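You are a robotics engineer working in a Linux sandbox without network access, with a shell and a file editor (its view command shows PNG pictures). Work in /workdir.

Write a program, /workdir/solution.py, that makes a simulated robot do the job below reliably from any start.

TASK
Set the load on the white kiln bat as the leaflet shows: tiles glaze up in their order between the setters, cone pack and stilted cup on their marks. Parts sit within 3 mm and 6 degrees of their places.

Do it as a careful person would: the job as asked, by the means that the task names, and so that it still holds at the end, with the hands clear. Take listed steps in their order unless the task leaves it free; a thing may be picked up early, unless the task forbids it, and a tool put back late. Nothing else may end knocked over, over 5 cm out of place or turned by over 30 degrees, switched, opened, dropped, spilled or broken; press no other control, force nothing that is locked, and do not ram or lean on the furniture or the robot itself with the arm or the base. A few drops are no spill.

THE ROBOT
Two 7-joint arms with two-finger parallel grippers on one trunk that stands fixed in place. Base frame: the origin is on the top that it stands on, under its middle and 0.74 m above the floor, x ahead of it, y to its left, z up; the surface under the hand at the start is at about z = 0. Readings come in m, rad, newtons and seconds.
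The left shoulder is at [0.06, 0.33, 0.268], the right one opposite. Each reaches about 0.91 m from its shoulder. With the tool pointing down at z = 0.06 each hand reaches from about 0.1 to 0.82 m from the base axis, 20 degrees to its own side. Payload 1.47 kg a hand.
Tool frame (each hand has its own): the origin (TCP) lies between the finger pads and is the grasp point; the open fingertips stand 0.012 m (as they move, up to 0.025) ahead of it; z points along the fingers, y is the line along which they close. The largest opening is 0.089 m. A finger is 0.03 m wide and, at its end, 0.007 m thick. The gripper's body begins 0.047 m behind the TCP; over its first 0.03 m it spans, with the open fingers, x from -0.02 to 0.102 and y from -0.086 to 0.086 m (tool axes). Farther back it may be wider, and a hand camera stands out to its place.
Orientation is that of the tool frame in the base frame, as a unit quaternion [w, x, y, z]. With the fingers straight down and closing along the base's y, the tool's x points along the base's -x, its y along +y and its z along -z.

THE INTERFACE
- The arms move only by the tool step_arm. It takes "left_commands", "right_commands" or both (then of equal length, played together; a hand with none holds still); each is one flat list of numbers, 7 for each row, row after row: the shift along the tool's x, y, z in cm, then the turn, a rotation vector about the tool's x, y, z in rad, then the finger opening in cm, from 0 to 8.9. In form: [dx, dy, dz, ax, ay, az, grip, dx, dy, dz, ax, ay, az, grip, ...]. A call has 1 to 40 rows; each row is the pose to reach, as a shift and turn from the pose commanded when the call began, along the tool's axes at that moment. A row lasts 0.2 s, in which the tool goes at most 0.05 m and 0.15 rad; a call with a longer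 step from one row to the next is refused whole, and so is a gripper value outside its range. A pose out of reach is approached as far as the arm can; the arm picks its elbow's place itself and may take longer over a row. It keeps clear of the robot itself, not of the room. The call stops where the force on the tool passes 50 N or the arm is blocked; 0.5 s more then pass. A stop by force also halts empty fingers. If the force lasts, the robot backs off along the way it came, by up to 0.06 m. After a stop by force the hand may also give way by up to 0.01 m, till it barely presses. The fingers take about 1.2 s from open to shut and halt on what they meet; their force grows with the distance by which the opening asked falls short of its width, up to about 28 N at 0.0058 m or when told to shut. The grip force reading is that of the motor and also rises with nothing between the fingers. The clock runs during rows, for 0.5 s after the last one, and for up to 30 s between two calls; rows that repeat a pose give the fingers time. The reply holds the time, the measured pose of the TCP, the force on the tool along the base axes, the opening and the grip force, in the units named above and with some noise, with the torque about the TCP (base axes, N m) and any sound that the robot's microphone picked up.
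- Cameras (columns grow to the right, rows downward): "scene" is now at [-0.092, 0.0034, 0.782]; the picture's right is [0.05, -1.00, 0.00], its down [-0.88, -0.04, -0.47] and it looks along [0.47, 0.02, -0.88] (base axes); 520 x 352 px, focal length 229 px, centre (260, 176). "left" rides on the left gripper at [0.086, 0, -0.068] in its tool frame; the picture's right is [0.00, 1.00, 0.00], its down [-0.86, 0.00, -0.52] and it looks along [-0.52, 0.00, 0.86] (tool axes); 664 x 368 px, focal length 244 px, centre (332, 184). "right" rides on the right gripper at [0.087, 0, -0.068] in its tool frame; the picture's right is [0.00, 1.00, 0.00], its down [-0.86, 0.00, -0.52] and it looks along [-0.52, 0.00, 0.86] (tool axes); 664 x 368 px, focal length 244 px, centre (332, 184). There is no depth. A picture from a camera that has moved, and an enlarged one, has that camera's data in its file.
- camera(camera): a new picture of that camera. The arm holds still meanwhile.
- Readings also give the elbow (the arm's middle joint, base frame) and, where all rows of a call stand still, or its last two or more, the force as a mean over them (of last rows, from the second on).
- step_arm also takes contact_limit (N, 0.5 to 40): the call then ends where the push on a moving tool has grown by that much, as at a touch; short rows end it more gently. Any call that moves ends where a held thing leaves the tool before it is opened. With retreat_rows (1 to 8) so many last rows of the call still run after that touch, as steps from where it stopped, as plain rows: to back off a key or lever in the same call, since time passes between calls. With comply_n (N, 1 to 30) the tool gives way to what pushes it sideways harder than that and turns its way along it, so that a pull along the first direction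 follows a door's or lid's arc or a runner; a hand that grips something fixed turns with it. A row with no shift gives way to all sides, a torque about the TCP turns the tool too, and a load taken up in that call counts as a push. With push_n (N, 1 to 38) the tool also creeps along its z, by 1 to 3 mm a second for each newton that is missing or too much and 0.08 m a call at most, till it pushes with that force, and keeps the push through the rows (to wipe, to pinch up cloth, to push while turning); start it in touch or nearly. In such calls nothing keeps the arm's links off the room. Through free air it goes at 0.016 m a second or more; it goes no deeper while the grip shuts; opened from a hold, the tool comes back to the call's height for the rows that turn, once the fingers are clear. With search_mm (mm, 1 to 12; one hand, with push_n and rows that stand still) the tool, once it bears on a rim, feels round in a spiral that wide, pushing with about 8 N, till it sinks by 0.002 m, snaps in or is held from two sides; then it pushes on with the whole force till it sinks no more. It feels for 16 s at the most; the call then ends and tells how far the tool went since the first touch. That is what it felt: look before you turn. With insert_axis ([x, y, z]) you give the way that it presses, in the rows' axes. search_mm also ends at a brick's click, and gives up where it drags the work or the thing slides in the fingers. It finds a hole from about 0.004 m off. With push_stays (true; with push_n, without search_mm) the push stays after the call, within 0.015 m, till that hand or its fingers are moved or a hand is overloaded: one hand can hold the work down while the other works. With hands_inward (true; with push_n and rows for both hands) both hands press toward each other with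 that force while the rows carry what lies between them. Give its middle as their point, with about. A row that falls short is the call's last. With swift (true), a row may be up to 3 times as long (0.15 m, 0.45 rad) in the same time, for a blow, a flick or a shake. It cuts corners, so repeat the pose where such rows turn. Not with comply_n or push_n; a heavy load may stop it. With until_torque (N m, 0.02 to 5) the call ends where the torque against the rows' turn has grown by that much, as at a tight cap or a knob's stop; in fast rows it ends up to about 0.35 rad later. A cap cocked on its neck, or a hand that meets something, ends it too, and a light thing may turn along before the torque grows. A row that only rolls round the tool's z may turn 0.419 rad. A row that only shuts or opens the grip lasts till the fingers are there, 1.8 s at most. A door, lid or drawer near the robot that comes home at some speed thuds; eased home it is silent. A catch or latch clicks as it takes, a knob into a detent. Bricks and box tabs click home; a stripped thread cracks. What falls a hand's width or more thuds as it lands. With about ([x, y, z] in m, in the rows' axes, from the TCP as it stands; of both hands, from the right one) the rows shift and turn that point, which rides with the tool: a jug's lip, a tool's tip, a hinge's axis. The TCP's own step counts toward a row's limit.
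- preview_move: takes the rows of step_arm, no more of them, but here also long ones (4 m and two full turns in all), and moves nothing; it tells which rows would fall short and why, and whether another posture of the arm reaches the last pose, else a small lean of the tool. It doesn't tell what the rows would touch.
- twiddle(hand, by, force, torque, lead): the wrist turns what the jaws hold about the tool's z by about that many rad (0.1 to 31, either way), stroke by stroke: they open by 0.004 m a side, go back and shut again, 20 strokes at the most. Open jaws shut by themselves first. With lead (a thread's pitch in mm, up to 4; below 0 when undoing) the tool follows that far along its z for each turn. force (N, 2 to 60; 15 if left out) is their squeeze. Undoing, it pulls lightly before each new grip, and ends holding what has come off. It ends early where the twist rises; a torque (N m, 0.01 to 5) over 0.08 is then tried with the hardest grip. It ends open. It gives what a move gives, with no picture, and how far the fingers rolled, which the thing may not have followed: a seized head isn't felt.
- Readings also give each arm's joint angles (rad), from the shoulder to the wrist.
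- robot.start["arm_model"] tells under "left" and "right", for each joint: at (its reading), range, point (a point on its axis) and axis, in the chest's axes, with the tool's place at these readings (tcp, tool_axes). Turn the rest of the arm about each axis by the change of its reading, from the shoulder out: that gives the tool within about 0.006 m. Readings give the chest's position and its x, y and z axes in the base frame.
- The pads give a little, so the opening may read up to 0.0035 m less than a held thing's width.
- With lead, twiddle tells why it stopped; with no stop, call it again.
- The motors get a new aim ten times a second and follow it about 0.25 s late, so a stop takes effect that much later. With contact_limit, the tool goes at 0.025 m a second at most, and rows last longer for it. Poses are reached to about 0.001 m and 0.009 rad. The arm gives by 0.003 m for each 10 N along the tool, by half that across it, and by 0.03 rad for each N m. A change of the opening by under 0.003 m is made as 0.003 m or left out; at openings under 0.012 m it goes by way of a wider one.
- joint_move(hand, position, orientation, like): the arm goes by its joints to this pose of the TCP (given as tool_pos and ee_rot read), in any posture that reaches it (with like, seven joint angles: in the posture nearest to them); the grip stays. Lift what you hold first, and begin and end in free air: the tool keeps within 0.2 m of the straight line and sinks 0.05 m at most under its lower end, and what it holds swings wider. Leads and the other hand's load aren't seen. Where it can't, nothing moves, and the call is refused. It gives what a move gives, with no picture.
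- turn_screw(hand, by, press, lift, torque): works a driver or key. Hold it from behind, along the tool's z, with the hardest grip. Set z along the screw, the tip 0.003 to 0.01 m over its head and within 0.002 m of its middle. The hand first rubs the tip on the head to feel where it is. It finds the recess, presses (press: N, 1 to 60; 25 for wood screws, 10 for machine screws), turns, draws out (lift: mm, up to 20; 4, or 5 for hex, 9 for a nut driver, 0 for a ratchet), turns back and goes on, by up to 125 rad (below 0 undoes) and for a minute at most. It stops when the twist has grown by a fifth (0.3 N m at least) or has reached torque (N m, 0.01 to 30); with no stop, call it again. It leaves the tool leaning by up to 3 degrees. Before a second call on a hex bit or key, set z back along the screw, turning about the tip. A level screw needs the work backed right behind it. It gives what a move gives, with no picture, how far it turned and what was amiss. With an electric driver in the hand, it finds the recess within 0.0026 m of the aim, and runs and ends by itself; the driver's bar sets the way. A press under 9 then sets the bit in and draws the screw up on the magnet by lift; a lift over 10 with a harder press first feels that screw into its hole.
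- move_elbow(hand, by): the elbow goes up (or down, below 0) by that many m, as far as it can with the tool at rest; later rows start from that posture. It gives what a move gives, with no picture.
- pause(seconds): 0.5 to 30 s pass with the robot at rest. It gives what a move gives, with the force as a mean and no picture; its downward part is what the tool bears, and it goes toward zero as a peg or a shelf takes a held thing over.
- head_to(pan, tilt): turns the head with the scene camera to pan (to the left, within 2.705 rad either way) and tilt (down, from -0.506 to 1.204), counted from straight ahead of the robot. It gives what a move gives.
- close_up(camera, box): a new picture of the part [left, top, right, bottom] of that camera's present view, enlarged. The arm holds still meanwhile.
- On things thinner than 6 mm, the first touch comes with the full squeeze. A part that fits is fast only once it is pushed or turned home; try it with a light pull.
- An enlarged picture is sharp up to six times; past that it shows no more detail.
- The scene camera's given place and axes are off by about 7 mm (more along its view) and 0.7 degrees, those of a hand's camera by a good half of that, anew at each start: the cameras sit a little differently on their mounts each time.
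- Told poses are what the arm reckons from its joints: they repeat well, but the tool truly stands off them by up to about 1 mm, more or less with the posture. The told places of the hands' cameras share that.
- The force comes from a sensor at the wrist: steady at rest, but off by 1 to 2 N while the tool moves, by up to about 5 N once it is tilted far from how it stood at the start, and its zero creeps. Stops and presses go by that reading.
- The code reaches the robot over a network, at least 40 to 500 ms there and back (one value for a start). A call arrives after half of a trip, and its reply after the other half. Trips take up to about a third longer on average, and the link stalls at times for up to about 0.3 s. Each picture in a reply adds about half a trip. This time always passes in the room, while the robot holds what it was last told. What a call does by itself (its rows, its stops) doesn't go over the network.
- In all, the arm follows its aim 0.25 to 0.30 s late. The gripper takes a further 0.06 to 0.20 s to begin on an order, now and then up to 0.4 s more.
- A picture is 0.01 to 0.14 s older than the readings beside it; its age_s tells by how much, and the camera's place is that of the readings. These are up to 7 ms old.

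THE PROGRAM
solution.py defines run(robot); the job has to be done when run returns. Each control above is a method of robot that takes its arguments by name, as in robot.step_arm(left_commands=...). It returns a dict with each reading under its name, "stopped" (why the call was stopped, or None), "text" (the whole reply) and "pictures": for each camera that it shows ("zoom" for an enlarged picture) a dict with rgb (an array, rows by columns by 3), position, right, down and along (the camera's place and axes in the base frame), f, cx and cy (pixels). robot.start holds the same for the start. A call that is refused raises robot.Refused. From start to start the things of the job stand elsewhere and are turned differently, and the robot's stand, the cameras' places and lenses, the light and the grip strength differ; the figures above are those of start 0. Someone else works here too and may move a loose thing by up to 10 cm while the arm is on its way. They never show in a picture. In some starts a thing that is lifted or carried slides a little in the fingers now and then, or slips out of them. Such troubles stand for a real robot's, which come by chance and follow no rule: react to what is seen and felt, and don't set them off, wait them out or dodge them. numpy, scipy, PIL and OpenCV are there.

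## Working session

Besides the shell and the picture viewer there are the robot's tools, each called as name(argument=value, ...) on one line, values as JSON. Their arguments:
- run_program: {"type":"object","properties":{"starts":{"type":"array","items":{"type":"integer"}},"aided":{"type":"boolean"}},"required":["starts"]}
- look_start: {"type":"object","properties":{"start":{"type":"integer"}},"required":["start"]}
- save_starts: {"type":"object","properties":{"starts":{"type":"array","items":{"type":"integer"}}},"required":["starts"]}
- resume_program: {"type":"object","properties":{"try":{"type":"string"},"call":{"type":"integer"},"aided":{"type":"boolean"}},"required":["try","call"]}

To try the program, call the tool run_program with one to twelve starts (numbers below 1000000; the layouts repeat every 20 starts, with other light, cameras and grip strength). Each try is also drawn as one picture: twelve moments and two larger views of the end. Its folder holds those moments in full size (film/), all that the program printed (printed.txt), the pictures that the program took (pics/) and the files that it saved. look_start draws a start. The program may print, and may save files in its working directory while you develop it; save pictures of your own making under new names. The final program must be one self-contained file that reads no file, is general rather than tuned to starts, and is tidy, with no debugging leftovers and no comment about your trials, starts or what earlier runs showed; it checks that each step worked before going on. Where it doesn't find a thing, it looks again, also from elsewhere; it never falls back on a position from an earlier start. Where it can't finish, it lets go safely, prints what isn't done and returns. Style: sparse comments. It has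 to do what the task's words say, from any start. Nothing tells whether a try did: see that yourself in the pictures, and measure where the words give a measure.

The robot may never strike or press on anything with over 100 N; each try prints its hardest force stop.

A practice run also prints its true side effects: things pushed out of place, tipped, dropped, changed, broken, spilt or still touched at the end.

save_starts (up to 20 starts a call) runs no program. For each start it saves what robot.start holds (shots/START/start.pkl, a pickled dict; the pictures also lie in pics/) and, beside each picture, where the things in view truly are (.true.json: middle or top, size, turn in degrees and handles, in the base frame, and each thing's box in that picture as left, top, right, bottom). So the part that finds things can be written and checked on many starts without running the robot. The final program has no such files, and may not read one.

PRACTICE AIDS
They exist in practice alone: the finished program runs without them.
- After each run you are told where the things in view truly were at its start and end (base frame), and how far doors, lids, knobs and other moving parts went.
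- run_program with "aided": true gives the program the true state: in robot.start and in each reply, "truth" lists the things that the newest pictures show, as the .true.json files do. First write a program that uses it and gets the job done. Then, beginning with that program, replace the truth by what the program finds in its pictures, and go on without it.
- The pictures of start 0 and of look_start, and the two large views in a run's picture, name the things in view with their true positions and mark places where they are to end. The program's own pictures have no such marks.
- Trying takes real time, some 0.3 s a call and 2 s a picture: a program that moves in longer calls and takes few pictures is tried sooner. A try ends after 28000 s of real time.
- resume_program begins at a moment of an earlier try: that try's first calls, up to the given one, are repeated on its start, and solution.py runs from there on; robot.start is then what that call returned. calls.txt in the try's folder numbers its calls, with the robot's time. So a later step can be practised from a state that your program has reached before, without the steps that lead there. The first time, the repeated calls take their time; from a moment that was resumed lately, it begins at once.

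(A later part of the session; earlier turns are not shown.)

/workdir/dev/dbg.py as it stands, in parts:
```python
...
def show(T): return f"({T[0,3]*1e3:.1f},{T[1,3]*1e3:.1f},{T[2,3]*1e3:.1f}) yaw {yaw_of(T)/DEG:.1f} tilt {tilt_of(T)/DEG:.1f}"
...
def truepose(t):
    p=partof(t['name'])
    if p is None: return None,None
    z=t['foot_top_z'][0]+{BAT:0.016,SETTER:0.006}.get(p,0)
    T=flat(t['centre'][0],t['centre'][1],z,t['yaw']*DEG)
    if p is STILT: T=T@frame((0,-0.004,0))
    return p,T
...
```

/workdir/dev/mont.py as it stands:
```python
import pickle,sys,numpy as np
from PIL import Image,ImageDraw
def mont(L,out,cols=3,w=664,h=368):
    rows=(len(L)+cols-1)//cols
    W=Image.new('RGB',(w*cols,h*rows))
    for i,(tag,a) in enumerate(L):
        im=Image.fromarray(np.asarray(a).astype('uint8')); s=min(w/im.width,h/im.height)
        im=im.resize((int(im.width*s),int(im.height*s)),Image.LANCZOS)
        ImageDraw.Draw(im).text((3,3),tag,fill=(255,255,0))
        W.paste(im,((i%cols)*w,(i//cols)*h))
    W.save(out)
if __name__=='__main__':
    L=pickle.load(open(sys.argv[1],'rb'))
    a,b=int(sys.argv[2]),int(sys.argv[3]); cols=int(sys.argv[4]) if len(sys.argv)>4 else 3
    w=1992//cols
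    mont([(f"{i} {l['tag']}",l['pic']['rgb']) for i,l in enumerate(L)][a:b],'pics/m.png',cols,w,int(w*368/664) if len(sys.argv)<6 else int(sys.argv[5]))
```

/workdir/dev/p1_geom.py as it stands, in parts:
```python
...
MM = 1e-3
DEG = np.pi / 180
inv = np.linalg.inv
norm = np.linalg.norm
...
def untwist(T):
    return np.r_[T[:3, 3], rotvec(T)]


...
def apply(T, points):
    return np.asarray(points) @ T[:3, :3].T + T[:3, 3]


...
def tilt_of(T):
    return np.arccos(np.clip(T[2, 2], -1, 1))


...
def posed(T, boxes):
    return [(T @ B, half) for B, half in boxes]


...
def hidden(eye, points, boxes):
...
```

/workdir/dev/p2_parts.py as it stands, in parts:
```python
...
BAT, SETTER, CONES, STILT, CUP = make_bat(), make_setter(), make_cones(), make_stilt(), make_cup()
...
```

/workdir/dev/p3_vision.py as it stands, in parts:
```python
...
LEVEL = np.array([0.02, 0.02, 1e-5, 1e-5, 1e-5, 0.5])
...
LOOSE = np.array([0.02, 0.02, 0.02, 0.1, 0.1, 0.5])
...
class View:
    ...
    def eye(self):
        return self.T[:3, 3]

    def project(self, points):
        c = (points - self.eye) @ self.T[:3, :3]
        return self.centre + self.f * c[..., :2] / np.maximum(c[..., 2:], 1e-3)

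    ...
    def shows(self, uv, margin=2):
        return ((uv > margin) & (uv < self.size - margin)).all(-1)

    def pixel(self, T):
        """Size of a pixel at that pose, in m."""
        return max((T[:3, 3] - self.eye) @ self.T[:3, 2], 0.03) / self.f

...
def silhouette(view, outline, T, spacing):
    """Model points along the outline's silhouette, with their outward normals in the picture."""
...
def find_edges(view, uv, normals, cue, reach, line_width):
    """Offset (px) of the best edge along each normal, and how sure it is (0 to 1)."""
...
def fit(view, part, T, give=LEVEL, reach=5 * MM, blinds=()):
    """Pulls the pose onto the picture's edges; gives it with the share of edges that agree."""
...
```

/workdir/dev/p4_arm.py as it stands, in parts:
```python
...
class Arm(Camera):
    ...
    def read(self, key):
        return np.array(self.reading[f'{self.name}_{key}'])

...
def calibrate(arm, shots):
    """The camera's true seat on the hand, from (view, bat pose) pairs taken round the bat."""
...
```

run_program(starts=[18,7,4], aided=true)

```text
start 18: the program ran to its end; ended at 210 s after 83 calls; force stops 0; side effects: none; picture: runs/006_start18/film.png
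truly, at the start (base frame, m): test kiln bat middle [0.233, 0.12, 0.022], turned -88.0 degrees; blue unfired tile middle [0.377, 0.005, 0.026], turned -88.0 degrees; tile setter middle [0.208, 0.359, 0.035], turned -84.0 degrees; yellow unfired tile middle [0.374, 0.085, 0.026], turned -88.0 degrees; tile setter middle [0.338, 0.414, 0.035], turned 27.0 degrees; green unfired tile middle [0.368, 0.245, 0.026], turned -88.0 degrees; tile setter middle [0.225, -0.121, 0.035], turned -83.0 degrees; pink unfired tile middle [0.371, 0.165, 0.026], turned -88.0 degrees; witness cone pack middle [0.39, -0.08, 0.041], turned -88.0 degrees; three point stilt middle [0.321, -0.082, 0.02], turned -88.0 degrees; teal unfired cup middle [0.382, -0.166, 0.036], turned -82.0 degrees; kiln load leaflet middle [0.576, 0.212, 0.133], turned -88.0 degrees; blue towel middle [0.327, 0.591, 0.019], its own corners [[0.384, 0.673, 0.001], [0.434, 0.526, 0.002], [0.338, 0.516, 0.029], [0.213, 0.631, 0.001]], 25% lying open; kiln load ware board middle [0.285, 0.122, 0.01], turned -88.0 degrees
truly, at the end (base frame, m): test kiln bat middle [0.233, 0.12, 0.022], turned -88.0 degrees; blue unfired tile middle [0.377, 0.005, 0.026], turned -88.0 degrees; tile setter middle [0.208, 0.359, 0.035], turned -84.0 degrees; yellow unfired tile middle [0.374, 0.085, 0.026], turned -88.0 degrees; tile setter middle [0.338, 0.414, 0.035], turned 27.0 degrees; green unfired tile middle [0.368, 0.245, 0.026], turned -88.0 degrees; tile setter middle [0.225, -0.121, 0.035], turned -83.0 degrees; pink unfired tile middle [0.371, 0.165, 0.026], turned -88.0 degrees; witness cone pack middle [0.39, -0.08, 0.041], turned -88.0 degrees; three point stilt middle [0.321, -0.082, 0.02], turned -88.0 degrees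; teal unfired cup middle [0.382, -0.166, 0.036], turned -82.0 degrees; blue towel middle [0.327, 0.591, 0.019], its own corners [[0.384, 0.673, 0.001], [0.434, 0.526, 0.002], [0.338, 0.516, 0.029], [0.213, 0.631, 0.001]], 25% lying open; teal t-shirt middle [0.268, -0.365, 0.035], its own corners (two of the hem, then the upper outer ends) [[0.188, -0.359, 0.002], [0.267, -0.339, 0.001], [0.286, -0.463, 0.001], [0.208, -0.292, 0.003]], the middle of its top edge [0.361, -0.417, 0.002], 18% lying open; folded teal t-shirt middle [0.105, -0.618, 0.031], turned -89.0 degrees; folded teal t-shirt middle [0.113, -0.613, 0.01], turned -91.0 degrees
 -1.384 -0.85   1.995 -1.033  2.107 -0.621] [-0.0049  0.6071  0.3569]
132.7 cal right None [-0.6  0.  -0.1] [ 0.006 -0.002 -0.002] [ 0.606  0.199  0.698  2.056 -0.161  0.934  2.084] [ 0.1208 -0.2469  0.547 ]
136.0 cal right None [0.2 0.2 0.4] [0.004 0.    0.001] [ 0.494  0.154  0.787  2.211 -0.147  0.824  1.173] [ 0.1138 -0.2591  0.552 ]
139.5 cal right None [-0.1  0.6  0.2] [-0.001  0.002 -0.   ] [ 0.367  0.035  0.841  2.253 -0.037  0.864  0.028] [ 0.088  -0.277   0.5597]
143.0 cal right None [-0.2  0.7 -0.1] [0.001 0.002 0.   ] [ 0.22   0.188  0.941  2.204 -0.202  0.836 -0.915] [ 0.134  -0.2699  0.55  ]
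146.2 cal right None [-0.2 -0.2  0.1] [-0.004  0.     0.004] [ 0.147  0.297  1.054  2.049 -0.314  0.962 -1.737] [ 0.163  -0.2691  0.5412]
149.2 cal right None [-0.3  0.  -0.3] [-0.002 -0.001  0.   ] [-0.07   0.271  1.208  2.023  0.108  1.059 -1.728] [ 0.1591 -0.2878  0.5451]
156.9 cal right None [ 0.3 -0.3  0.3] [-0.001  0.003  0.   ] [-0.492 -0.836  1.55   1.995  0.529  1.176  1.253] [-0.1061 -0.181   0.4651]
161.4 cal right None [-0.  -0.1  0.3] [-0.007  0.001  0.002] [ 0.131 -0.267  1.063  2.382  0.417  0.571 -0.298] [ 0.002  -0.2911  0.557 ]
165.1 tile setter right None [-0.3 -0.3  0.2] [0.001 0.004 0.002] [ 0.347 -0.681  0.599  2.862  0.466  0.923 -1.028] [-0.092  -0.3528  0.5232]
170.0 tile setter right None [ 0.4  0.  -0.2] [-0.002  0.006 -0.006] [ 0.052 -0.859  0.894  2.831  0.731  1.07   0.323] [-0.1421 -0.3002  0.4841]
174.8 witness cone pack right None [ 0.2 -0.4 -0.4] [ 0.003 -0.     0.005] [-0.152 -0.045  0.799  2.398  0.047  0.778 -0.953] [ 0.0891 -0.296   0.562 ]
181.3 witness cone pack right None [ 0.1 -0.  -0.3] [ 0.004 -0.    -0.001] [-0.365 -0.065  1.011  2.402  0.079  0.771  1.59 ] [ 0.0839 -0.292   0.562 ]
187.8 three point stilt right None [-0.1  0.   0. ] [-0.003  0.    -0.002] [ 0.117 -0.258  0.648  2.581  0.22   0.778 -0.981] [ 0.0218 -0.303   0.5622]
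192.7 three point stilt right None [ 0.2  0.1 -0.8] [ 0.002  0.002 -0.004] [-0.147 -0.333  0.909  2.573  0.363  0.81   0.476] [ 0.001  -0.2789  0.5551]
197.5 teal unfired cup right None [-0.1  0.1  0. ] [-0.003  0.     0.002] [-0.024 -0.232  0.499  2.58   0.157  0.77  -1.218] [ 0.038  -0.3039  0.5638]
204.0 teal unfired cup right None [-0.1 -0.6 -0.4] [ 0.002 -0.001 -0.003] [-0.445 -0.326  0.92   2.567  0.361  0.808  1.19 ] [ 0.02   -0.2649  0.556 ]
210.1 park right None [ 0.3 -0.1 -0.3] [-0.004  0.     0.002] [-0.45  -0.349 -0.208  2.119 -0.073  1.361 -1.531] [ 0.009 -0.317  0.561]

start 7: the program ran to its end; ended at 197 s after 82 calls; force stops 0; side effects: none; picture: runs/006_start7/film.png
truly, at the start (base frame, m): test kiln bat middle [0.234, 0.031, 0.022], turned -89.0 degrees; blue unfired tile middle [0.377, -0.085, 0.026], turned -89.0 degrees; tile setter middle [0.198, 0.282, 0.035], turned 82.0 degrees; yellow unfired tile middle [0.375, -0.005, 0.026], turned -89.0 degrees; tile setter middle [0.342, 0.284, 0.035], turned -95.0 degrees; green unfired tile middle [0.371, 0.155, 0.026], turned -89.0 degrees; tile setter middle [0.224, -0.209, 0.035], turned -84.0 degrees; pink unfired tile middle [0.373, 0.075, 0.026], turned -89.0 degrees; witness cone pack middle [0.389, -0.17, 0.041], turned -89.0 degrees; three point stilt middle [0.321, -0.172, 0.02], turned -89.0 degrees; teal unfired cup middle [0.368, -0.256, 0.036], turned -89.0 degrees; kiln load leaflet middle [0.569, -0.022, 0.133], turned -91.0 degrees; kiln load ware board middle [0.286, 0.032, 0.01], turned -89.0 degrees; teal t-shirt middle [0.268, -0.465, 0.035], its own corners (two of the hem, then the upper outer ends) [[0.188, -0.459, 0.002], [0.267, -0.439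, 0.001], [0.286, -0.563, 0.001], [0.208, -0.392, 0.003]], the middle of its top edge [0.361, -0.517, 0.002], 18% lying open
truly, at the end (base frame, m): test kiln bat middle [0.234, 0.031, 0.022], turned -89.0 degrees; blue unfired tile middle [0.377, -0.085, 0.026], turned -89.0 degrees; tile setter middle [0.198, 0.282, 0.035], turned 82.0 degrees; yellow unfired tile middle [0.375, -0.005, 0.026], turned -89.0 degrees; tile setter middle [0.342, 0.284, 0.035], turned -95.0 degrees; green unfired tile middle [0.371, 0.155, 0.026], turned -89.0 degrees; tile setter middle [0.224, -0.209, 0.035], turned -84.0 degrees; pink unfired tile middle [0.373, 0.075, 0.026], turned -89.0 degrees; witness cone pack middle [0.389, -0.17, 0.041], turned -89.0 degrees; three point stilt middle [0.321, -0.172, 0.02], turned -89.0 degrees; teal unfired cup middle [0.368, -0.256, 0.036], turned -89.0 degrees; blue towel middle [0.327, 0.491, 0.019], its own corners [[0.384, 0.573, 0.001], [0.434, 0.426, 0.002], [0.338, 0.416, 0.029], [0.213, 0.531, 0.001]], 25% lying open; teal t-shirt middle [0.268, -0.465, 0.035], its own corners (two of the hem, then the upper outer ends) [[0.188, -0.459, 0.002], [0.267, -0.439, 0.001], [0.286, -0.563, 0.001], [0.208, -0.392, 0.003]], the middle of its top edge [0.361, -0.517, 0.002], 18% lying open; folded teal t-shirt middle [0.105, -0.718, 0.031], turned -89.0 degrees; folded teal t-shirt middle [0.113, -0.713, 0.01], turned -91.0 degrees
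right None [-0.3  0.2  0.5] [ 0.     0.002 -0.004] [ 0.988 -0.096  0.051  2.356  0.009  0.881 -1.99 ] [ 0.0712 -0.3081  0.565 ]
114.3 cal right None [-0.4  0.3 -0. ] [-0.002 -0.     0.001] [ 0.962 -0.148 -0.014  2.302  0.386  1.091 -1.97 ] [ 0.066  -0.3229  0.566 ]
121.8 cal right None [ 0.2 -0.1 -0.1] [0.    0.002 0.004] [-0.04  -0.51   1.222  2.313  0.147  1.037  1.539] [-0.0651 -0.2757  0.533 ]
126.0 cal right None [-0.3 -0.   0.2] [ 0.001 -0.002  0.004] [ 0.745 -0.45   0.386  2.651  0.302  0.581 -0.22 ] [-0.0149 -0.3723  0.5531]
129.2 blue unfired tile right None [-0.5  0.6 -0.3] [-0.006  0.    -0.001] [ 0.574 -0.077  0.084  2.449  0.005  0.764 -0.916] [ 0.083  -0.3099  0.5639]
135.5 blue unfired tile right None [ 0.3 -0.1 -0.3] [ 0.004  0.003 -0.006] [ 0.424 -0.079  0.234  2.449  0.024  0.766  1.635] [ 0.0809 -0.307   0.5641]
141.8 yellow unfired tile right None [ 0.1  0.3 -0.2] [-0.003  0.     0.002] [ 0.501  0.089  0.302  2.258 -0.038  0.796 -0.738] [ 0.1189 -0.28    0.555 ]
148.0 yellow unfired tile right None [ 0.1  0.2 -0.1] [ 0.001  0.002 -0.003] [ 0.581  0.086  0.222  2.26  -0.03   0.796  1.82 ] [ 0.1168 -0.2781  0.5561]
154.3 tile setter right None [-0.6 -0.1  0.5] [0.    0.003 0.002] [ 0.829 -0.956 -0.239  3.053 -0.223  1.04  -0.766] [-0.073  -0.493   0.4791]
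158.9 tile setter right None [ 0.1 -0.2  0.2] [-0.002  0.004 -0.004] [ 0.511 -0.944  0.157  3.054  0.145  1.03   0.525] [-0.1251 -0.424   0.482 ]
163.6 witness cone pack right None [-0.3  0.9  0. ] [ 0.001 -0.001  0.002] [ 0.695 -0.19  -0.244  2.562 -0.066  0.766 -1.065] [ 0.064 -0.343  0.565]
169.8 witness cone pack right None [ 0.3 -0.6 -0.1] [0.005 0.002 0.003] [ 4.430e-01 -1.880e-01  9.000e-03  2.567e+00  2.000e-03  7.570e-01
  1.454e+00] [ 0.057  -0.331   0.5659]
176.1 three point stilt right None [-0.3  0.3  0.1] [-0.001  0.004  0.002] [ 0.831 -0.429 -0.304  2.761 -0.173  0.798 -0.894] [ 0.0199 -0.3971  0.5548]
180.7 three point stilt right None [0.3 0.1 0. ] [ 0.     0.002 -0.002] [ 0.555 -0.41  -0.012  2.761 -0.007  0.789  0.548] [ 0.002  -0.3671  0.5582]
185.4 teal unfired cup right None [-0.2  0.1 -0.3] [0.001 0.001 0.002] [ 0.71  -0.408 -0.494  2.717 -0.26   0.806 -1.131] [ 0.02   -0.3971  0.5549]
191.6 teal unfired cup right None [ 0.5 -0.3  0.5] [ 0.004 -0.002 -0.006] [ 0.26  -0.365 -0.026  2.728 -0.01   0.775  1.237] [ 0.007 -0.346  0.56 ]
197.5 park right None [0.5 0.3 0.1] [ 0.001 -0.002  0.002] [ 0.442 -0.595 -0.864  2.091 -0.443  1.477 -1.183] [-0.0458 -0.4239  0.53  ]

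start 4: the program ran to its end; ended at 213 s after 82 calls; force stops 0; side effects: none; picture: runs/006_start4/film.png
truly, at the start (base frame, m): test kiln bat middle [0.298, -0.025, 0.022], turned -90.0 degrees; blue unfired tile middle [0.438, -0.145, 0.026], turned -90.0 degrees; tile setter middle [0.282, 0.215, 0.035], turned -86.0 degrees; yellow unfired tile middle [0.438, -0.065, 0.026], turned -90.0 degrees; tile setter middle [0.412, 0.225, 0.035], turned -96.0 degrees; green unfired tile middle [0.438, 0.095, 0.026], turned -90.0 degrees; tile setter middle [0.269, -0.258, 0.035], turned -27.0 degrees; pink unfired tile middle [0.438, 0.015, 0.026], turned -90.0 degrees; witness cone pack middle [0.466, -0.222, 0.041], turned -173.0 degrees; three point stilt middle [0.379, -0.23, 0.02], turned -90.0 degrees; teal unfired cup middle [0.425, -0.315, 0.036], turned -90.0 degrees; kiln load leaflet middle [0.627, -0.096, 0.133], turned -86.0 degrees; kiln load ware board middle [0.35, -0.025, 0.01], turned -90.0 degrees; teal t-shirt middle [0.318, -0.515, 0.035], its own corners (two of the hem, then the upper outer ends) [[0.238, -0.509, 0.002], [0.317, -0.489, 0.001], [0.336, -0.613, 0.001], [0.258, -0.441, 0.003]], the middle of its top edge [0.411, -0.567, 0.002], 18% lying open; blue towel middle [0.377, 0.441, 0.019], its own corners [[0.434, 0.523, 0.001], [0.484, 0.376, 0.002], [0.388, 0.366, 0.029], [0.263, 0.481, 0.001]], 25% lying open
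truly, at the end (base frame, m): test kiln bat middle [0.298, -0.025, 0.022], turned -90.0 degrees; blue unfired tile middle [0.438, -0.145, 0.026], turned -90.0 degrees; tile setter middle [0.282, 0.215, 0.035], turned -86.0 degrees; yellow unfired tile middle [0.438, -0.065, 0.026], turned -90.0 degrees; tile setter middle [0.412, 0.225, 0.035], turned -96.0 degrees; green unfired tile middle [0.438, 0.095, 0.026], turned -90.0 degrees; tile setter middle [0.269, -0.258, 0.035], turned -27.0 degrees; pink unfired tile middle [0.438, 0.015, 0.026], turned -90.0 degrees; witness cone pack middle [0.466, -0.222, 0.041], turned -173.0 degrees; three point stilt middle [0.379, -0.23, 0.02], turned -90.0 degrees; teal unfired cup middle [0.425, -0.315, 0.036], turned -90.0 degrees; teal t-shirt middle [0.318, -0.515, 0.035], its own corners (two of the hem, then the upper outer ends) [[0.238, -0.509, 0.002], [0.317, -0.489, 0.001], [0.336, -0.613, 0.001], [0.258, -0.441, 0.003]], the middle of its top edge [0.411, -0.567, 0.002], 18% lying open; blue towel middle [0.377, 0.441, 0.019], its own corners [[0.434, 0.523, 0.001], [0.484, 0.376, 0.002], [0.388, 0.366, 0.029], [0.263, 0.481, 0.001]], 25% lying open; folded teal t-shirt middle [0.155, -0.768, 0.031], turned -89.0 degrees; folded teal t-shirt middle [0.164, -0.763, 0.01], turned -91.0 degrees
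.002 -0.   ] [ 1.045 -0.148 -0.216  2.409 -0.04   0.878 -1.953] [ 0.0741 -0.3291  0.5649]
122.0 cal right None [ 0.1 -0.3 -0.1] [-0.001 -0.003  0.002] [ 1.028 -0.206 -0.286  2.351  0.325  1.077 -1.923] [ 0.0669 -0.3468  0.565 ]
129.7 cal right None [ 0.1  0.4 -0.1] [ 0.005 -0.001 -0.004] [-2.000e-03 -4.010e-01  1.014e+00  2.367e+00 -1.000e-02  1.025e+00
  1.663e+00] [-0.029  -0.2849  0.549 ]
134.3 cal right None [ 0.  -0.1  0.2] [ 0.     0.003 -0.001] [ 0.7   -0.49   0.216  2.704  0.187  0.571 -0.136] [-0.018  -0.3812  0.551 ]
138.2 blue unfired tile right None [-0.2 -0.1 -0.1] [0.001 0.004 0.002] [ 0.599 -0.01  -0.145  2.375  0.003  0.778 -1.117] [ 0.1039 -0.309   0.5622]
144.7 blue unfired tile right None [-0.2  0.2  0.1] [-0.001 -0.002 -0.001] [ 5.170e-01 -1.000e-02 -6.100e-02  2.375e+00  2.000e-03  7.770e-01
  1.450e+00] [ 0.1039 -0.309   0.5622]
151.2 yellow unfired tile right None [-0.6 -0.7  0.2] [-0.003 -0.003  0.002] [ 0.525  0.11   0.089  2.227 -0.019  0.803 -0.941] [ 0.1312 -0.284   0.553 ]
157.7 yellow unfired tile right None [-0.1  0.8  0.5] [ 0.001 -0.003 -0.003] [ 0.616  0.112 -0.005  2.227  0.003  0.805  1.606] [ 0.1289 -0.2812  0.5529]
164.2 tile setter right None [-0.3 -0.6 -0.3] [ 0.     0.003 -0.001] [ 0.735 -0.901 -0.471  2.995 -0.424  1.03  -0.913] [-0.073 -0.482  0.487]
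169.1 tile setter right None [-0.8 -0.1 -0.3] [ 0.     0.002 -0.002] [ 0.419 -0.836 -0.101  3.011 -0.093  0.963  0.401] [-0.104  -0.409   0.5032]
174.0 witness cone pack right None [0.1 0.1 0. ] [ 0.001 -0.001 -0.001] [ 0.721 -0.012 -0.461  2.375 -0.009  0.78  -1.304] [ 0.108  -0.319   0.5619]
180.5 witness cone pack right None [0.2 0.1 0.1] [ 0.002 -0.001 -0.003] [ 0.604 -0.016 -0.346  2.381 -0.007  0.775  1.26 ] [ 0.1071 -0.319   0.5623]
187.0 three point stilt right None [-0.  -0.7 -0.1] [-0.003  0.003  0.005] [ 0.915 -0.368 -0.625  2.665 -0.295  0.798 -1.037] [ 0.0441 -0.4009  0.5569]
193.6 three point stilt right None [-0.2  0.3  0.4] [ 0.002  0.004 -0.006] [ 0.496 -0.305 -0.195  2.672 -0.087  0.77   1.368] [ 0.0311 -0.3571  0.563 ]
200.1 teal unfired cup right None [-0.1  0.  -0.5] [-0.001  0.001 -0.001] [ 0.829 -0.269 -0.792  2.56  -0.267  0.789 -1.326] [ 0.059  -0.3858  0.5601]
206.6 teal unfired cup right None [-0.2  0.6  0. ] [ 0.001  0.002 -0.001] [ 0.438 -0.209 -0.4    2.571 -0.119  0.766  1.131] [ 0.057  -0.354   0.5649]
212.7 park right None [-0.2 -0.1 -0.2] [-0.002  0.004 -0.002] [ 0.6   -0.724 -0.932  2.08  -0.559  1.546 -1.079] [-0.057 -0.461  0.508]
```

```bash
cd /workdir; for s in 18 7; do grep left runs/006_start$s/printed.txt | cut -c1-170 | grep -E 'cal|setter' | sed 's/  */ /g'; done
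cat > dev/t2.py <<'E'
exec(open('/workdir/dev/dbg.py').read())
class A: pass
for s in (18,7,4):
    D=pickle.load(open(f'runs/006_start{s}/log.pkl','rb')); L=D['log']
    B=[truepose(t)[1] for t in D['truth'] if 'bat' in t['name']][0]
    for h in ('left','right'):
        shots=[]
        for l in L:
            if l['tag']=='cal' and l['hand']==h:
                v=View(l['pic'],blinds=l['view']['blinds']); T,q=fit(v,BAT,B,LOOSE,8*MM); shots.append((v,T,q))
        a=A(); Bf=calibrate(a,[x[:2] for x in shots])
        print(s,h,'fix',untwist(a.fix)*[1e3,1e3,1e3,57.3,57.3,57.3],show(Bf),'true',show(B))
        if s==18:
          for v,T,q in shots: print('     ',round(q,2),untwist(inv(Bf)@v.told@a.fix@inv(v.T)@T)*[1e3,1e3,1e3,57.3,57.3,57.3])
        for sub in ([0,2,4],[0,2,4,7],[1,3,5,6]):
            b=A(); Bs=calibrate(b,[shots[i][:2] for i in sub]); print('   sub',sub,untwist(inv(a.fix)@b.fix)*[1e3,1e3,1e3,57.3,57.3,57.3])
E
python3 dev/t2.py
```

```text
20.3 cal left None [-0.4 0.8 -0.5] [ 0.002 -0.002 -0.002] [ 0.286 -1.229 0.578 2.953 0.731 1.082 -0.55 ] [-0.199 0.3759 0.408 ]
24.8 cal left None [ 0.4 0.2 -0.2] [ 0.001 0.001 -0.002] [ 0.534 -0.618 0.073 2.677 0.401 1.22 -2.054] [-0.0511 0.391 0.5372]
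32.5 cal left None [-0.2 -0.3 -0.2] [-0. -0.005 -0.003] [-0.197 -1.428 1.038 2.63 0.752 1.492 0.958] [-0.2121 0.2292 0.3361]
35.4 cal left None [ 0.1 -0.4 -0.4] [ 0. 0. -0.001] [-0.281 -1.306 1.054 2.663 0.997 1.557 1.148] [-0.192 0.2101 0.37 ]
38.7 cal left None [-0.2 -0.2 -0.4] [ 0.002 -0.004 -0.003] [-0.072 -1.197 1.033 2.817 0.953 1.379 0.335] [-0.1988 0.266 0.4 ]
42.3 cal left None [ 0.2 0.4 -0.2] [ 0. -0.004 -0.003] [ 0.058 -1.07 0.798 2.859 0.714 1.279 -0.611] [-0.181 0.306 0.4411]
45.8 cal left None [-0.3 0.2 -0.4] [-0.002 0.006 0.001] [ 0.143 -0.789 0.661 2.876 0.548 1.011 -1.55 ] [-0.1222 0.3239 0.504 ]
49.1 cal left None [0.3 0.1 0.2] [ 0.002 0.002 -0.001] [ 0.278 -0.641 0.482 2.754 0.337 0.997 -2.293] [-0.0789 0.3439 0.5309]
67.9 tile setter left None [-0.3 0.2 -0.2] [-0.001 0.001 0.004] [ 0.695 -1.829 -0.873 3.086 -0.883 1.864 -0.923] [-0.1381 0.548 0.2262]
69.2 tile setter left fell short [-0.2 -0.3 -0.2] [-0.002 -0.002 1.574] [ 0.695 -1.827 -0.873 3.086 -0.883 1.864 -0.923] [-0.1381 0.548 0.2262]
86.8 tile setter left None [-0.2 0.2 -0.3] [ 0.006 0. -0.006] [ 1.033 -1.407 -1.182 2.695 -1.154 1.58 -0.941] [-0.044 0.5999 0.336 ]
93.3 tile setter left None [ 0.1 -0.1 0. ] [-0.001 0.002 0.001] [ 0.792 -0.939 -1.079 2.737 -0.885 1.169 1.405] [-0.0631 0.52 0.4611]
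16.1 cal left None [ 0.3 0.2 -0.1] [-0.002 -0.003 -0.001] [ 0.855 -0.667 0.201 2.812 0.215 0.646 -0.155] [-0.0399 0.4291 0.5299]
20.3 cal left None [ 0.2 -0.3 -0. ] [-0.002 -0.002 0.001] [ 1.312 -0.37 -0.436 2.482 0.215 1.068 -1.847] [0.0659 0.3949 0.5579]
27.7 cal left None [-0.2 0.1 -0.4] [-0.002 0.001 0. ] [ 0.175 -0.63 0.976 2.485 0.183 1.061 1.51 ] [-0.0939 0.3131 0.5222]
30.4 cal left None [-0.3 0.7 -0.2] [ 0.002 -0.004 -0.002] [ 0.161 -0.469 0.934 2.515 0.461 0.972 1.625] [-0.05 0.3048 0.543 ]
33.4 cal left None [-0.2 -0.1 0.3] [ 0.002 -0. 0. ] [ 0.394 -0.442 0.75 2.665 0.396 0.85 0.78 ] [-0.0371 0.3321 0.549 ]
36.6 cal left None [0. 0. 0.] [0.002 0.003 0.002] [ 0.586 -0.494 0.459 2.7 0.269 0.906 -0.215] [-0.0341 0.3649 0.5482]
39.9 cal left None [ 0.6 -0.1 -0.7] [-0.004 0.002 -0.001] [ 0.705 -0.342 0.253 2.677 0.124 0.801 -1.185] [0.0132 0.3527 0.561 ]
42.9 cal left None [ 0.7 -0.1 -0.3] [-0. 0.004 -0.005] [ 0.824 -0.283 0.126 2.538 0.049 0.887 -2.026] [0.0339 0.349 0.564 ]
46.8 tile setter left fell short [ -0. 0.1 -16.4] [-0.003 -0. -0.002] [ 0.305 -1.405 0.031 3.14 0.031 1.407 -1.262] [-0.2078 0.4131 0.368 ]
51.2 tile setter left None [ 0.1 -0.1 -6. ] [0.002 0.002 0.004] [-0.04 -1.487 0.445 3.152 0.443 1.477 -0.047] [-0.2271 0.296 0.34 ]
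55.9 tile setter left None [ 0.2 0.3 -0.5] [-0.004 0.004 0.001] [ 0.044 -0.496 0.126 2.819 0.087 0.82 -1.478] [-0.0339 0.327 0.5511]
62.1 tile setter left None [-0.5 -0. 0. ] [-0.002 -0.001 -0.001] [-0.45 -0.599 0.648 2.803 0.456 0.89 0.808] [-0.043 0.245 0.5341]
18 left fix [ 3.99 -3.13  2.33 -0.42  0.04  0.16] (231.5,119.2,28.1) yaw -88.1 tilt 0.0 true (233.0,120.0,28.0) yaw -88.0 tilt 0.0
      1.0 [-0.06 -0.14 -0.18 -0.25  0.11  0.  ]
      1.0 [ 0.05 -0.02 -0.43 -0.15  0.23  0.09]
      1.0 [-0.25  0.15  0.15 -0.02  0.3  -0.01]
      0.96 [ 0.1   0.1   0.37 -0.09  0.36 -0.07]
      0.94 [ 0.01 -0.08  0.18 -0.07  0.23 -0.09]
      0.94 [-0.1  -0.14 -0.03  0.06  0.21 -0.08]
      1.0 [ 0.28  0.14  0.1  -0.32  0.06  0.03]
      0.98 [-0.02 -0.02 -0.1  -0.13  0.39  0.17]
   sub [0, 2, 4] [-0.78  0.19  0.04  0.02  0.13  0.08]
   sub [0, 2, 4, 7] [-0.04  0.2   0.01  0.04  0.01 -0.09]
   sub [1, 3, 5, 6] [ 0.11 -0.13  0.01 -0.02 -0.05  0.11]
18 right fix [-1.55  0.63 -0.88  0.05 -0.06  0.24] (232.5,119.6,27.7) yaw -88.0 tilt 0.0 true (233.0,120.0,28.0) yaw -88.0 tilt 0.0
      0.96 [ 0.   -0.02 -0.09  0.01  0.24 -0.11]
      0.96 [-0.19  0.3   0.15 -0.11  0.13 -0.06]
      0.94 [ 0.18  0.13 -0.03 -0.06  0.28 -0.03]
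      0.98 [-0.06 -0.12  0.13 -0.06  0.22  0.14]
      0.96 [-0.03 -0.26 -0.25 -0.02  0.39  0.16]
      1.0 [-0.    0.24 -0.09  0.01  0.21  0.05]
      1.0 [-0.05 -0.11 -0.35 -0.21  0.16 -0.06]
      0.99 [ 0.15 -0.15  0.3   0.02  0.08 -0.03]
   sub [0, 2, 4] [-0.32  0.12 -0.34 -0.04  0.13 -0.18]
   sub [0, 2, 4, 7] [-0.17  0.07 -0.18 -0.02  0.05 -0.09]
   sub [1, 3, 5, 6] [ 0.21  0.05 -0.11  0.01 -0.04  0.05]
7 left fix [ 0.65 -0.18  4.18  0.13  0.17 -0.2 ] (234.9,30.2,28.1) yaw -88.7 tilt 0.0 true (234.0,31.0,28.0) yaw -89.0 tilt 0.0
   sub [0, 2, 4] [ 0.02 -0.18 -0.09 -0.06 -0.01  0.15]
   sub [0, 2, 4, 7] [ 0.23  0.03 -0.07 -0.01 -0.05  0.01]
   sub [1, 3, 5, 6] [-0.18 -0.03  0.01  0.    0.01  0.1 ]
7 right fix [-0.74 -0.79 -2.36  0.02  0.08  0.2 ] (234.6,31.2,27.6) yaw -88.5 tilt 0.0 true (234.0,31.0,28.0) yaw -89.0 tilt 0.0
   sub [0, 2, 4] [-0.36  0.26 -0.33 -0.01  0.1  -0.09]
   sub [0, 2, 4, 7] [-0.25 -0.05 -0.12 -0.04  0.04 -0.  ]
   sub [1, 3, 5, 6] [ 0.29  0.17 -0.22  0.03 -0.05 -0.  ]
4 left fix [-0.08 -3.06  1.42  0.09 -0.12  0.11] (298.2,-24.8,28.2) yaw -90.1 tilt 0.0 true (298.0,-25.0,28.0) yaw -90.0 tilt 0.0
   sub [0, 2, 4] [-0.6   0.1   0.05  0.    0.12  0.12]
   sub [0, 2, 4, 7] [ 0.04 -0.   -0.03  0.01  0.   -0.06]
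   sub [1, 3, 5, 6] [ 0.02 -0.08  0.14 -0.   -0.03  0.08]
4 right fix [ 2.71 -2.08 -7.33 -0.22  0.05  0.18] (298.2,-25.6,27.5) yaw -90.0 tilt 0.0 true (298.0,-25.0,28.0) yaw -90.0 tilt 0.0
   sub [0, 2, 4] [-0.32  0.5  -0.29  0.01  0.1  -0.13]
   sub [0, 2, 4, 7] [-0.29  0.15 -0.17 -0.04  0.05 -0.05]
   sub [1, 3, 5, 6] [ 0.23  0.16 -0.28  0.06 -0.03  0.01]
```

```bash
cd /workdir; cat > dev/t3.py <<'E'
exec(open('/workdir/dev/dbg.py').read())
from collections import defaultdict
class A: pass
G=defaultdict(list); Z=defaultdict(list)
def acc(v,p,T):
    px=v.pixel(T)
    for k,o in enumerate(p.outlines):
        P,n=silhouette(v,o,T,max(3,1.2*MM/px)); X=apply(T,P); uv=v.project(X)
        ok=v.shows(uv,4)&~hidden(v.eye,X,v.blinds+(posed(T,p.blinds) if o.main else []))
        if not ok.any(): continue
        P,n,uv,X=P[ok],n[ok],uv[ok],X[ok]
        off,sure=find_edges(v,uv,n,o.cue,max(2.0*MM/px,3),1.2*MM/px)
        d=((X-v.eye)@v.T[:3,2])/v.f
        n3=np.c_[n,np.zeros(len(n))]@v.T[:3,:3].T@T[:3,:3]
        for Pi,ni,oi,si,di in zip(P,n3,off,sure,d):
            if si<0.4: continue
            ax=int(abs(ni[1])>abs(ni[0])); 
            if p is BAT: key=(k if k<3 else 3+(k-3)//2,'xy'[ax]+'+-'[int(ni[ax]<0)])
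            elif p is SETTER: key=(k//4 if k<8 else k,round(Pi[2]*1e3/6)*6, ('xy'[ax]+('o' if ni[ax]*Pi[ax]>0 else 'i')))
            elif p is CUP: key=(k,round(Pi[2]*1e3/6)*6,'far' if (T[:3,:3]@ni)[:2]@(T[:2,3]-v.eye[:2])>0 else 'near')
            elif p is STILT: key=(k%2,round(Pi[2]*1e3/4)*4,'out' if ni[:2]@Pi[:2]>0.7*norm(Pi[:2])*norm(ni[:2]) else 'in' if ni[:2]@Pi[:2]<-0.7*norm(Pi[:2])*norm(ni[:2]) else 'side')
            elif p is CONES: key=(min(k,1),round(Pi[2]*1e3/14)*14,'xy'[ax])
            else: key=(round(Pi[2]*1e3/6)*6,)
            G[(p.name.split()[-1],)+key].append(oi*di*1e3)
for s in (18,7,4):
    D=pickle.load(open(f'runs/006_start{s}/log.pkl','rb')); L=D['log']
    B=[truepose(t)[1] for t in D['truth'] if 'bat' in t['name']][0]
    for h in ('left','right'):
        shots=[]
        for l in L:
            if l['tag']=='cal' and l['hand']==h:
                v=View(l['pic'],blinds=l['view']['blinds']); T,q=fit(v,BAT,B,LOOSE,8*MM); shots.append((v,T)); acc(v,BAT,T)
        a=A(); Bf=calibrate(a,shots)
        for v,T in shots: Z['battilt'].append(untwist(inv(Bf)@v.told@a.fix@inv(v.T)@T)*[1e3,1e3,1e3,57.3,57.3,57.3])
        for l in L:
            if 'truth' in l and l['hand']==h:
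                p,T0=truepose(l['truth']); v=View(l['pic'],a.fix,l['view']['blinds'])
                T,q=fit(v,p,T0,LEVEL); acc(v,p,T)
                T2,q2=fit(v,p,T,LOOSE); e=untwist(inv(T0)@T)
                Z[p.name.split()[-1]].append([e[0]*1e3,e[1]*1e3,e[5]/DEG,(T2[2,3]-T0[2,3])*1e3,tilt_of(T2)/DEG,q])
for k in sorted(G,key=str):
    if len(G[k])>40: print(k,len(G[k]),round(np.median(G[k]),2),end=' | ')
print()
for k,v in Z.items(): print(k,np.mean(v,0),np.std(v,0),np.min(v,0)[-1].round(2))
E
python3 dev/t3.py
```

```text
('bat', 0, 'x+') 1037 -0.0 | ('bat', 0, 'x-') 1028 -0.05 | ('bat', 0, 'y+') 2098 0.07 | ('bat', 0, 'y-') 2152 0.08 | ('bat', 1, 'x+') 1124 -0.08 | ('bat', 1, 'x-') 1283 -0.19 | ('bat', 1, 'y+') 1236 -0.19 | ('bat', 1, 'y-') 1171 -0.13 | ('bat', 2, 'x+') 636 -0.06 | ('bat', 2, 'x-') 831 -0.22 | ('bat', 2, 'y+') 1553 -0.15 | ('bat', 2, 'y-') 1616 -0.31 | ('bat', 3, 'x+') 379 -0.1 | ('bat', 3, 'x-') 374 0.12 | ('bat', 3, 'y+') 380 0.05 | ('bat', 3, 'y-') 382 -0.03 | ('bat', 4, 'x+') 460 -0.32 | ('bat', 4, 'x-') 474 0.29 | ('bat', 4, 'y+') 439 0.02 | ('bat', 4, 'y-') 445 -0.07 | ('cup', 0, 0, 'near') 144 0.01 | ('cup', 0, 12, 'near') 167 0.03 | ('cup', 0, 48, 'far') 421 1.12 | ('cup', 0, 48, 'near') 57 0.58 | ('cup', 1, 48, 'far') 423 0.74 | ('cup', 1, 48, 'near') 411 -0.15 | ('pack', 0, 0, 'x') 99 -0.33 | ('pack', 0, 0, 'y') 199 -0.08 | ('pack', 0, 14, 'x') 61 -0.44 | ('pack', 0, 14, 'y') 222 -0.08 | ('pack', 1, 14, 'x') 221 0.2 | ('pack', 1, 14, 'y') 162 0.03 | ('pack', 1, 28, 'x') 99 -0.03 | ('pack', 1, 28, 'y') 168 -0.0 | ('pack', 1, 42, 'x') 97 -0.08 | ('pack', 1, 42, 'y') 166 -0.08 | ('pack', 1, 56, 'x') 125 -0.13 | ('pack', 1, 56, 'y') 141 -0.12 | ('setter', 0, 36, 'xi') 421 -0.09 | ('setter', 0, 36, 'xo') 422 -0.01 | ('setter', 0, 36, 'yi')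 412 -0.11 | ('setter', 0, 36, 'yo') 422 -0.01 | ('setter', 1, 36, 'xi') 289 -0.04 | ('setter', 1, 36, 'xo') 339 0.03 | ('setter', 1, 36, 'yo') 497 0.03 | ('setter', 8, 24, 'yo') 313 -0.46 | ('setter', 8, 36, 'yo') 767 -0.14 | ('setter', 9, 24, 'xo') 304 0.85 | ('setter', 9, 36, 'xo') 411 0.72 | ('stilt', 0, 8, 'in') 56 -0.13 | ('stilt', 0, 8, 'out') 63 -0.18 | ('stilt', 0, 8, 'side') 114 -0.14 | ('stilt', 1, 8, 'out') 106 -0.39 | ('stilt', 1, 8, 'side') 231 -0.17 | ('tile', 12) 2290 -0.03 | ('tile', 6) 1543 0.01 | 
battilt [ 0.    0.   -0.02 -0.02  0.22  0.  ] [0.16 0.13 0.23 0.12 0.12 0.08] -0.13
tile [ 0.18  0.07  0.11 -0.36  0.8   0.92] [0.53 0.82 0.22 0.87 0.52 0.09] 0.73
setter [-0.22  0.09  0.09  0.09  0.16  0.93] [0.43 0.46 0.22 0.54 0.11 0.03] 0.83
pack [-0.42  0.41  0.35 -1.15  0.75  0.79] [0.33 0.48 0.2  0.31 0.86 0.02] 0.75
stilt [-0.31  0.06  0.02 -1.55  0.42  0.97] [0.53 0.27 0.24 0.61 0.13 0.02] 0.95
cup [-0.25  0.65  0.    3.25  0.25  0.49] [0.91 0.52 0.   0.57 0.09 0.01] 0.47
```

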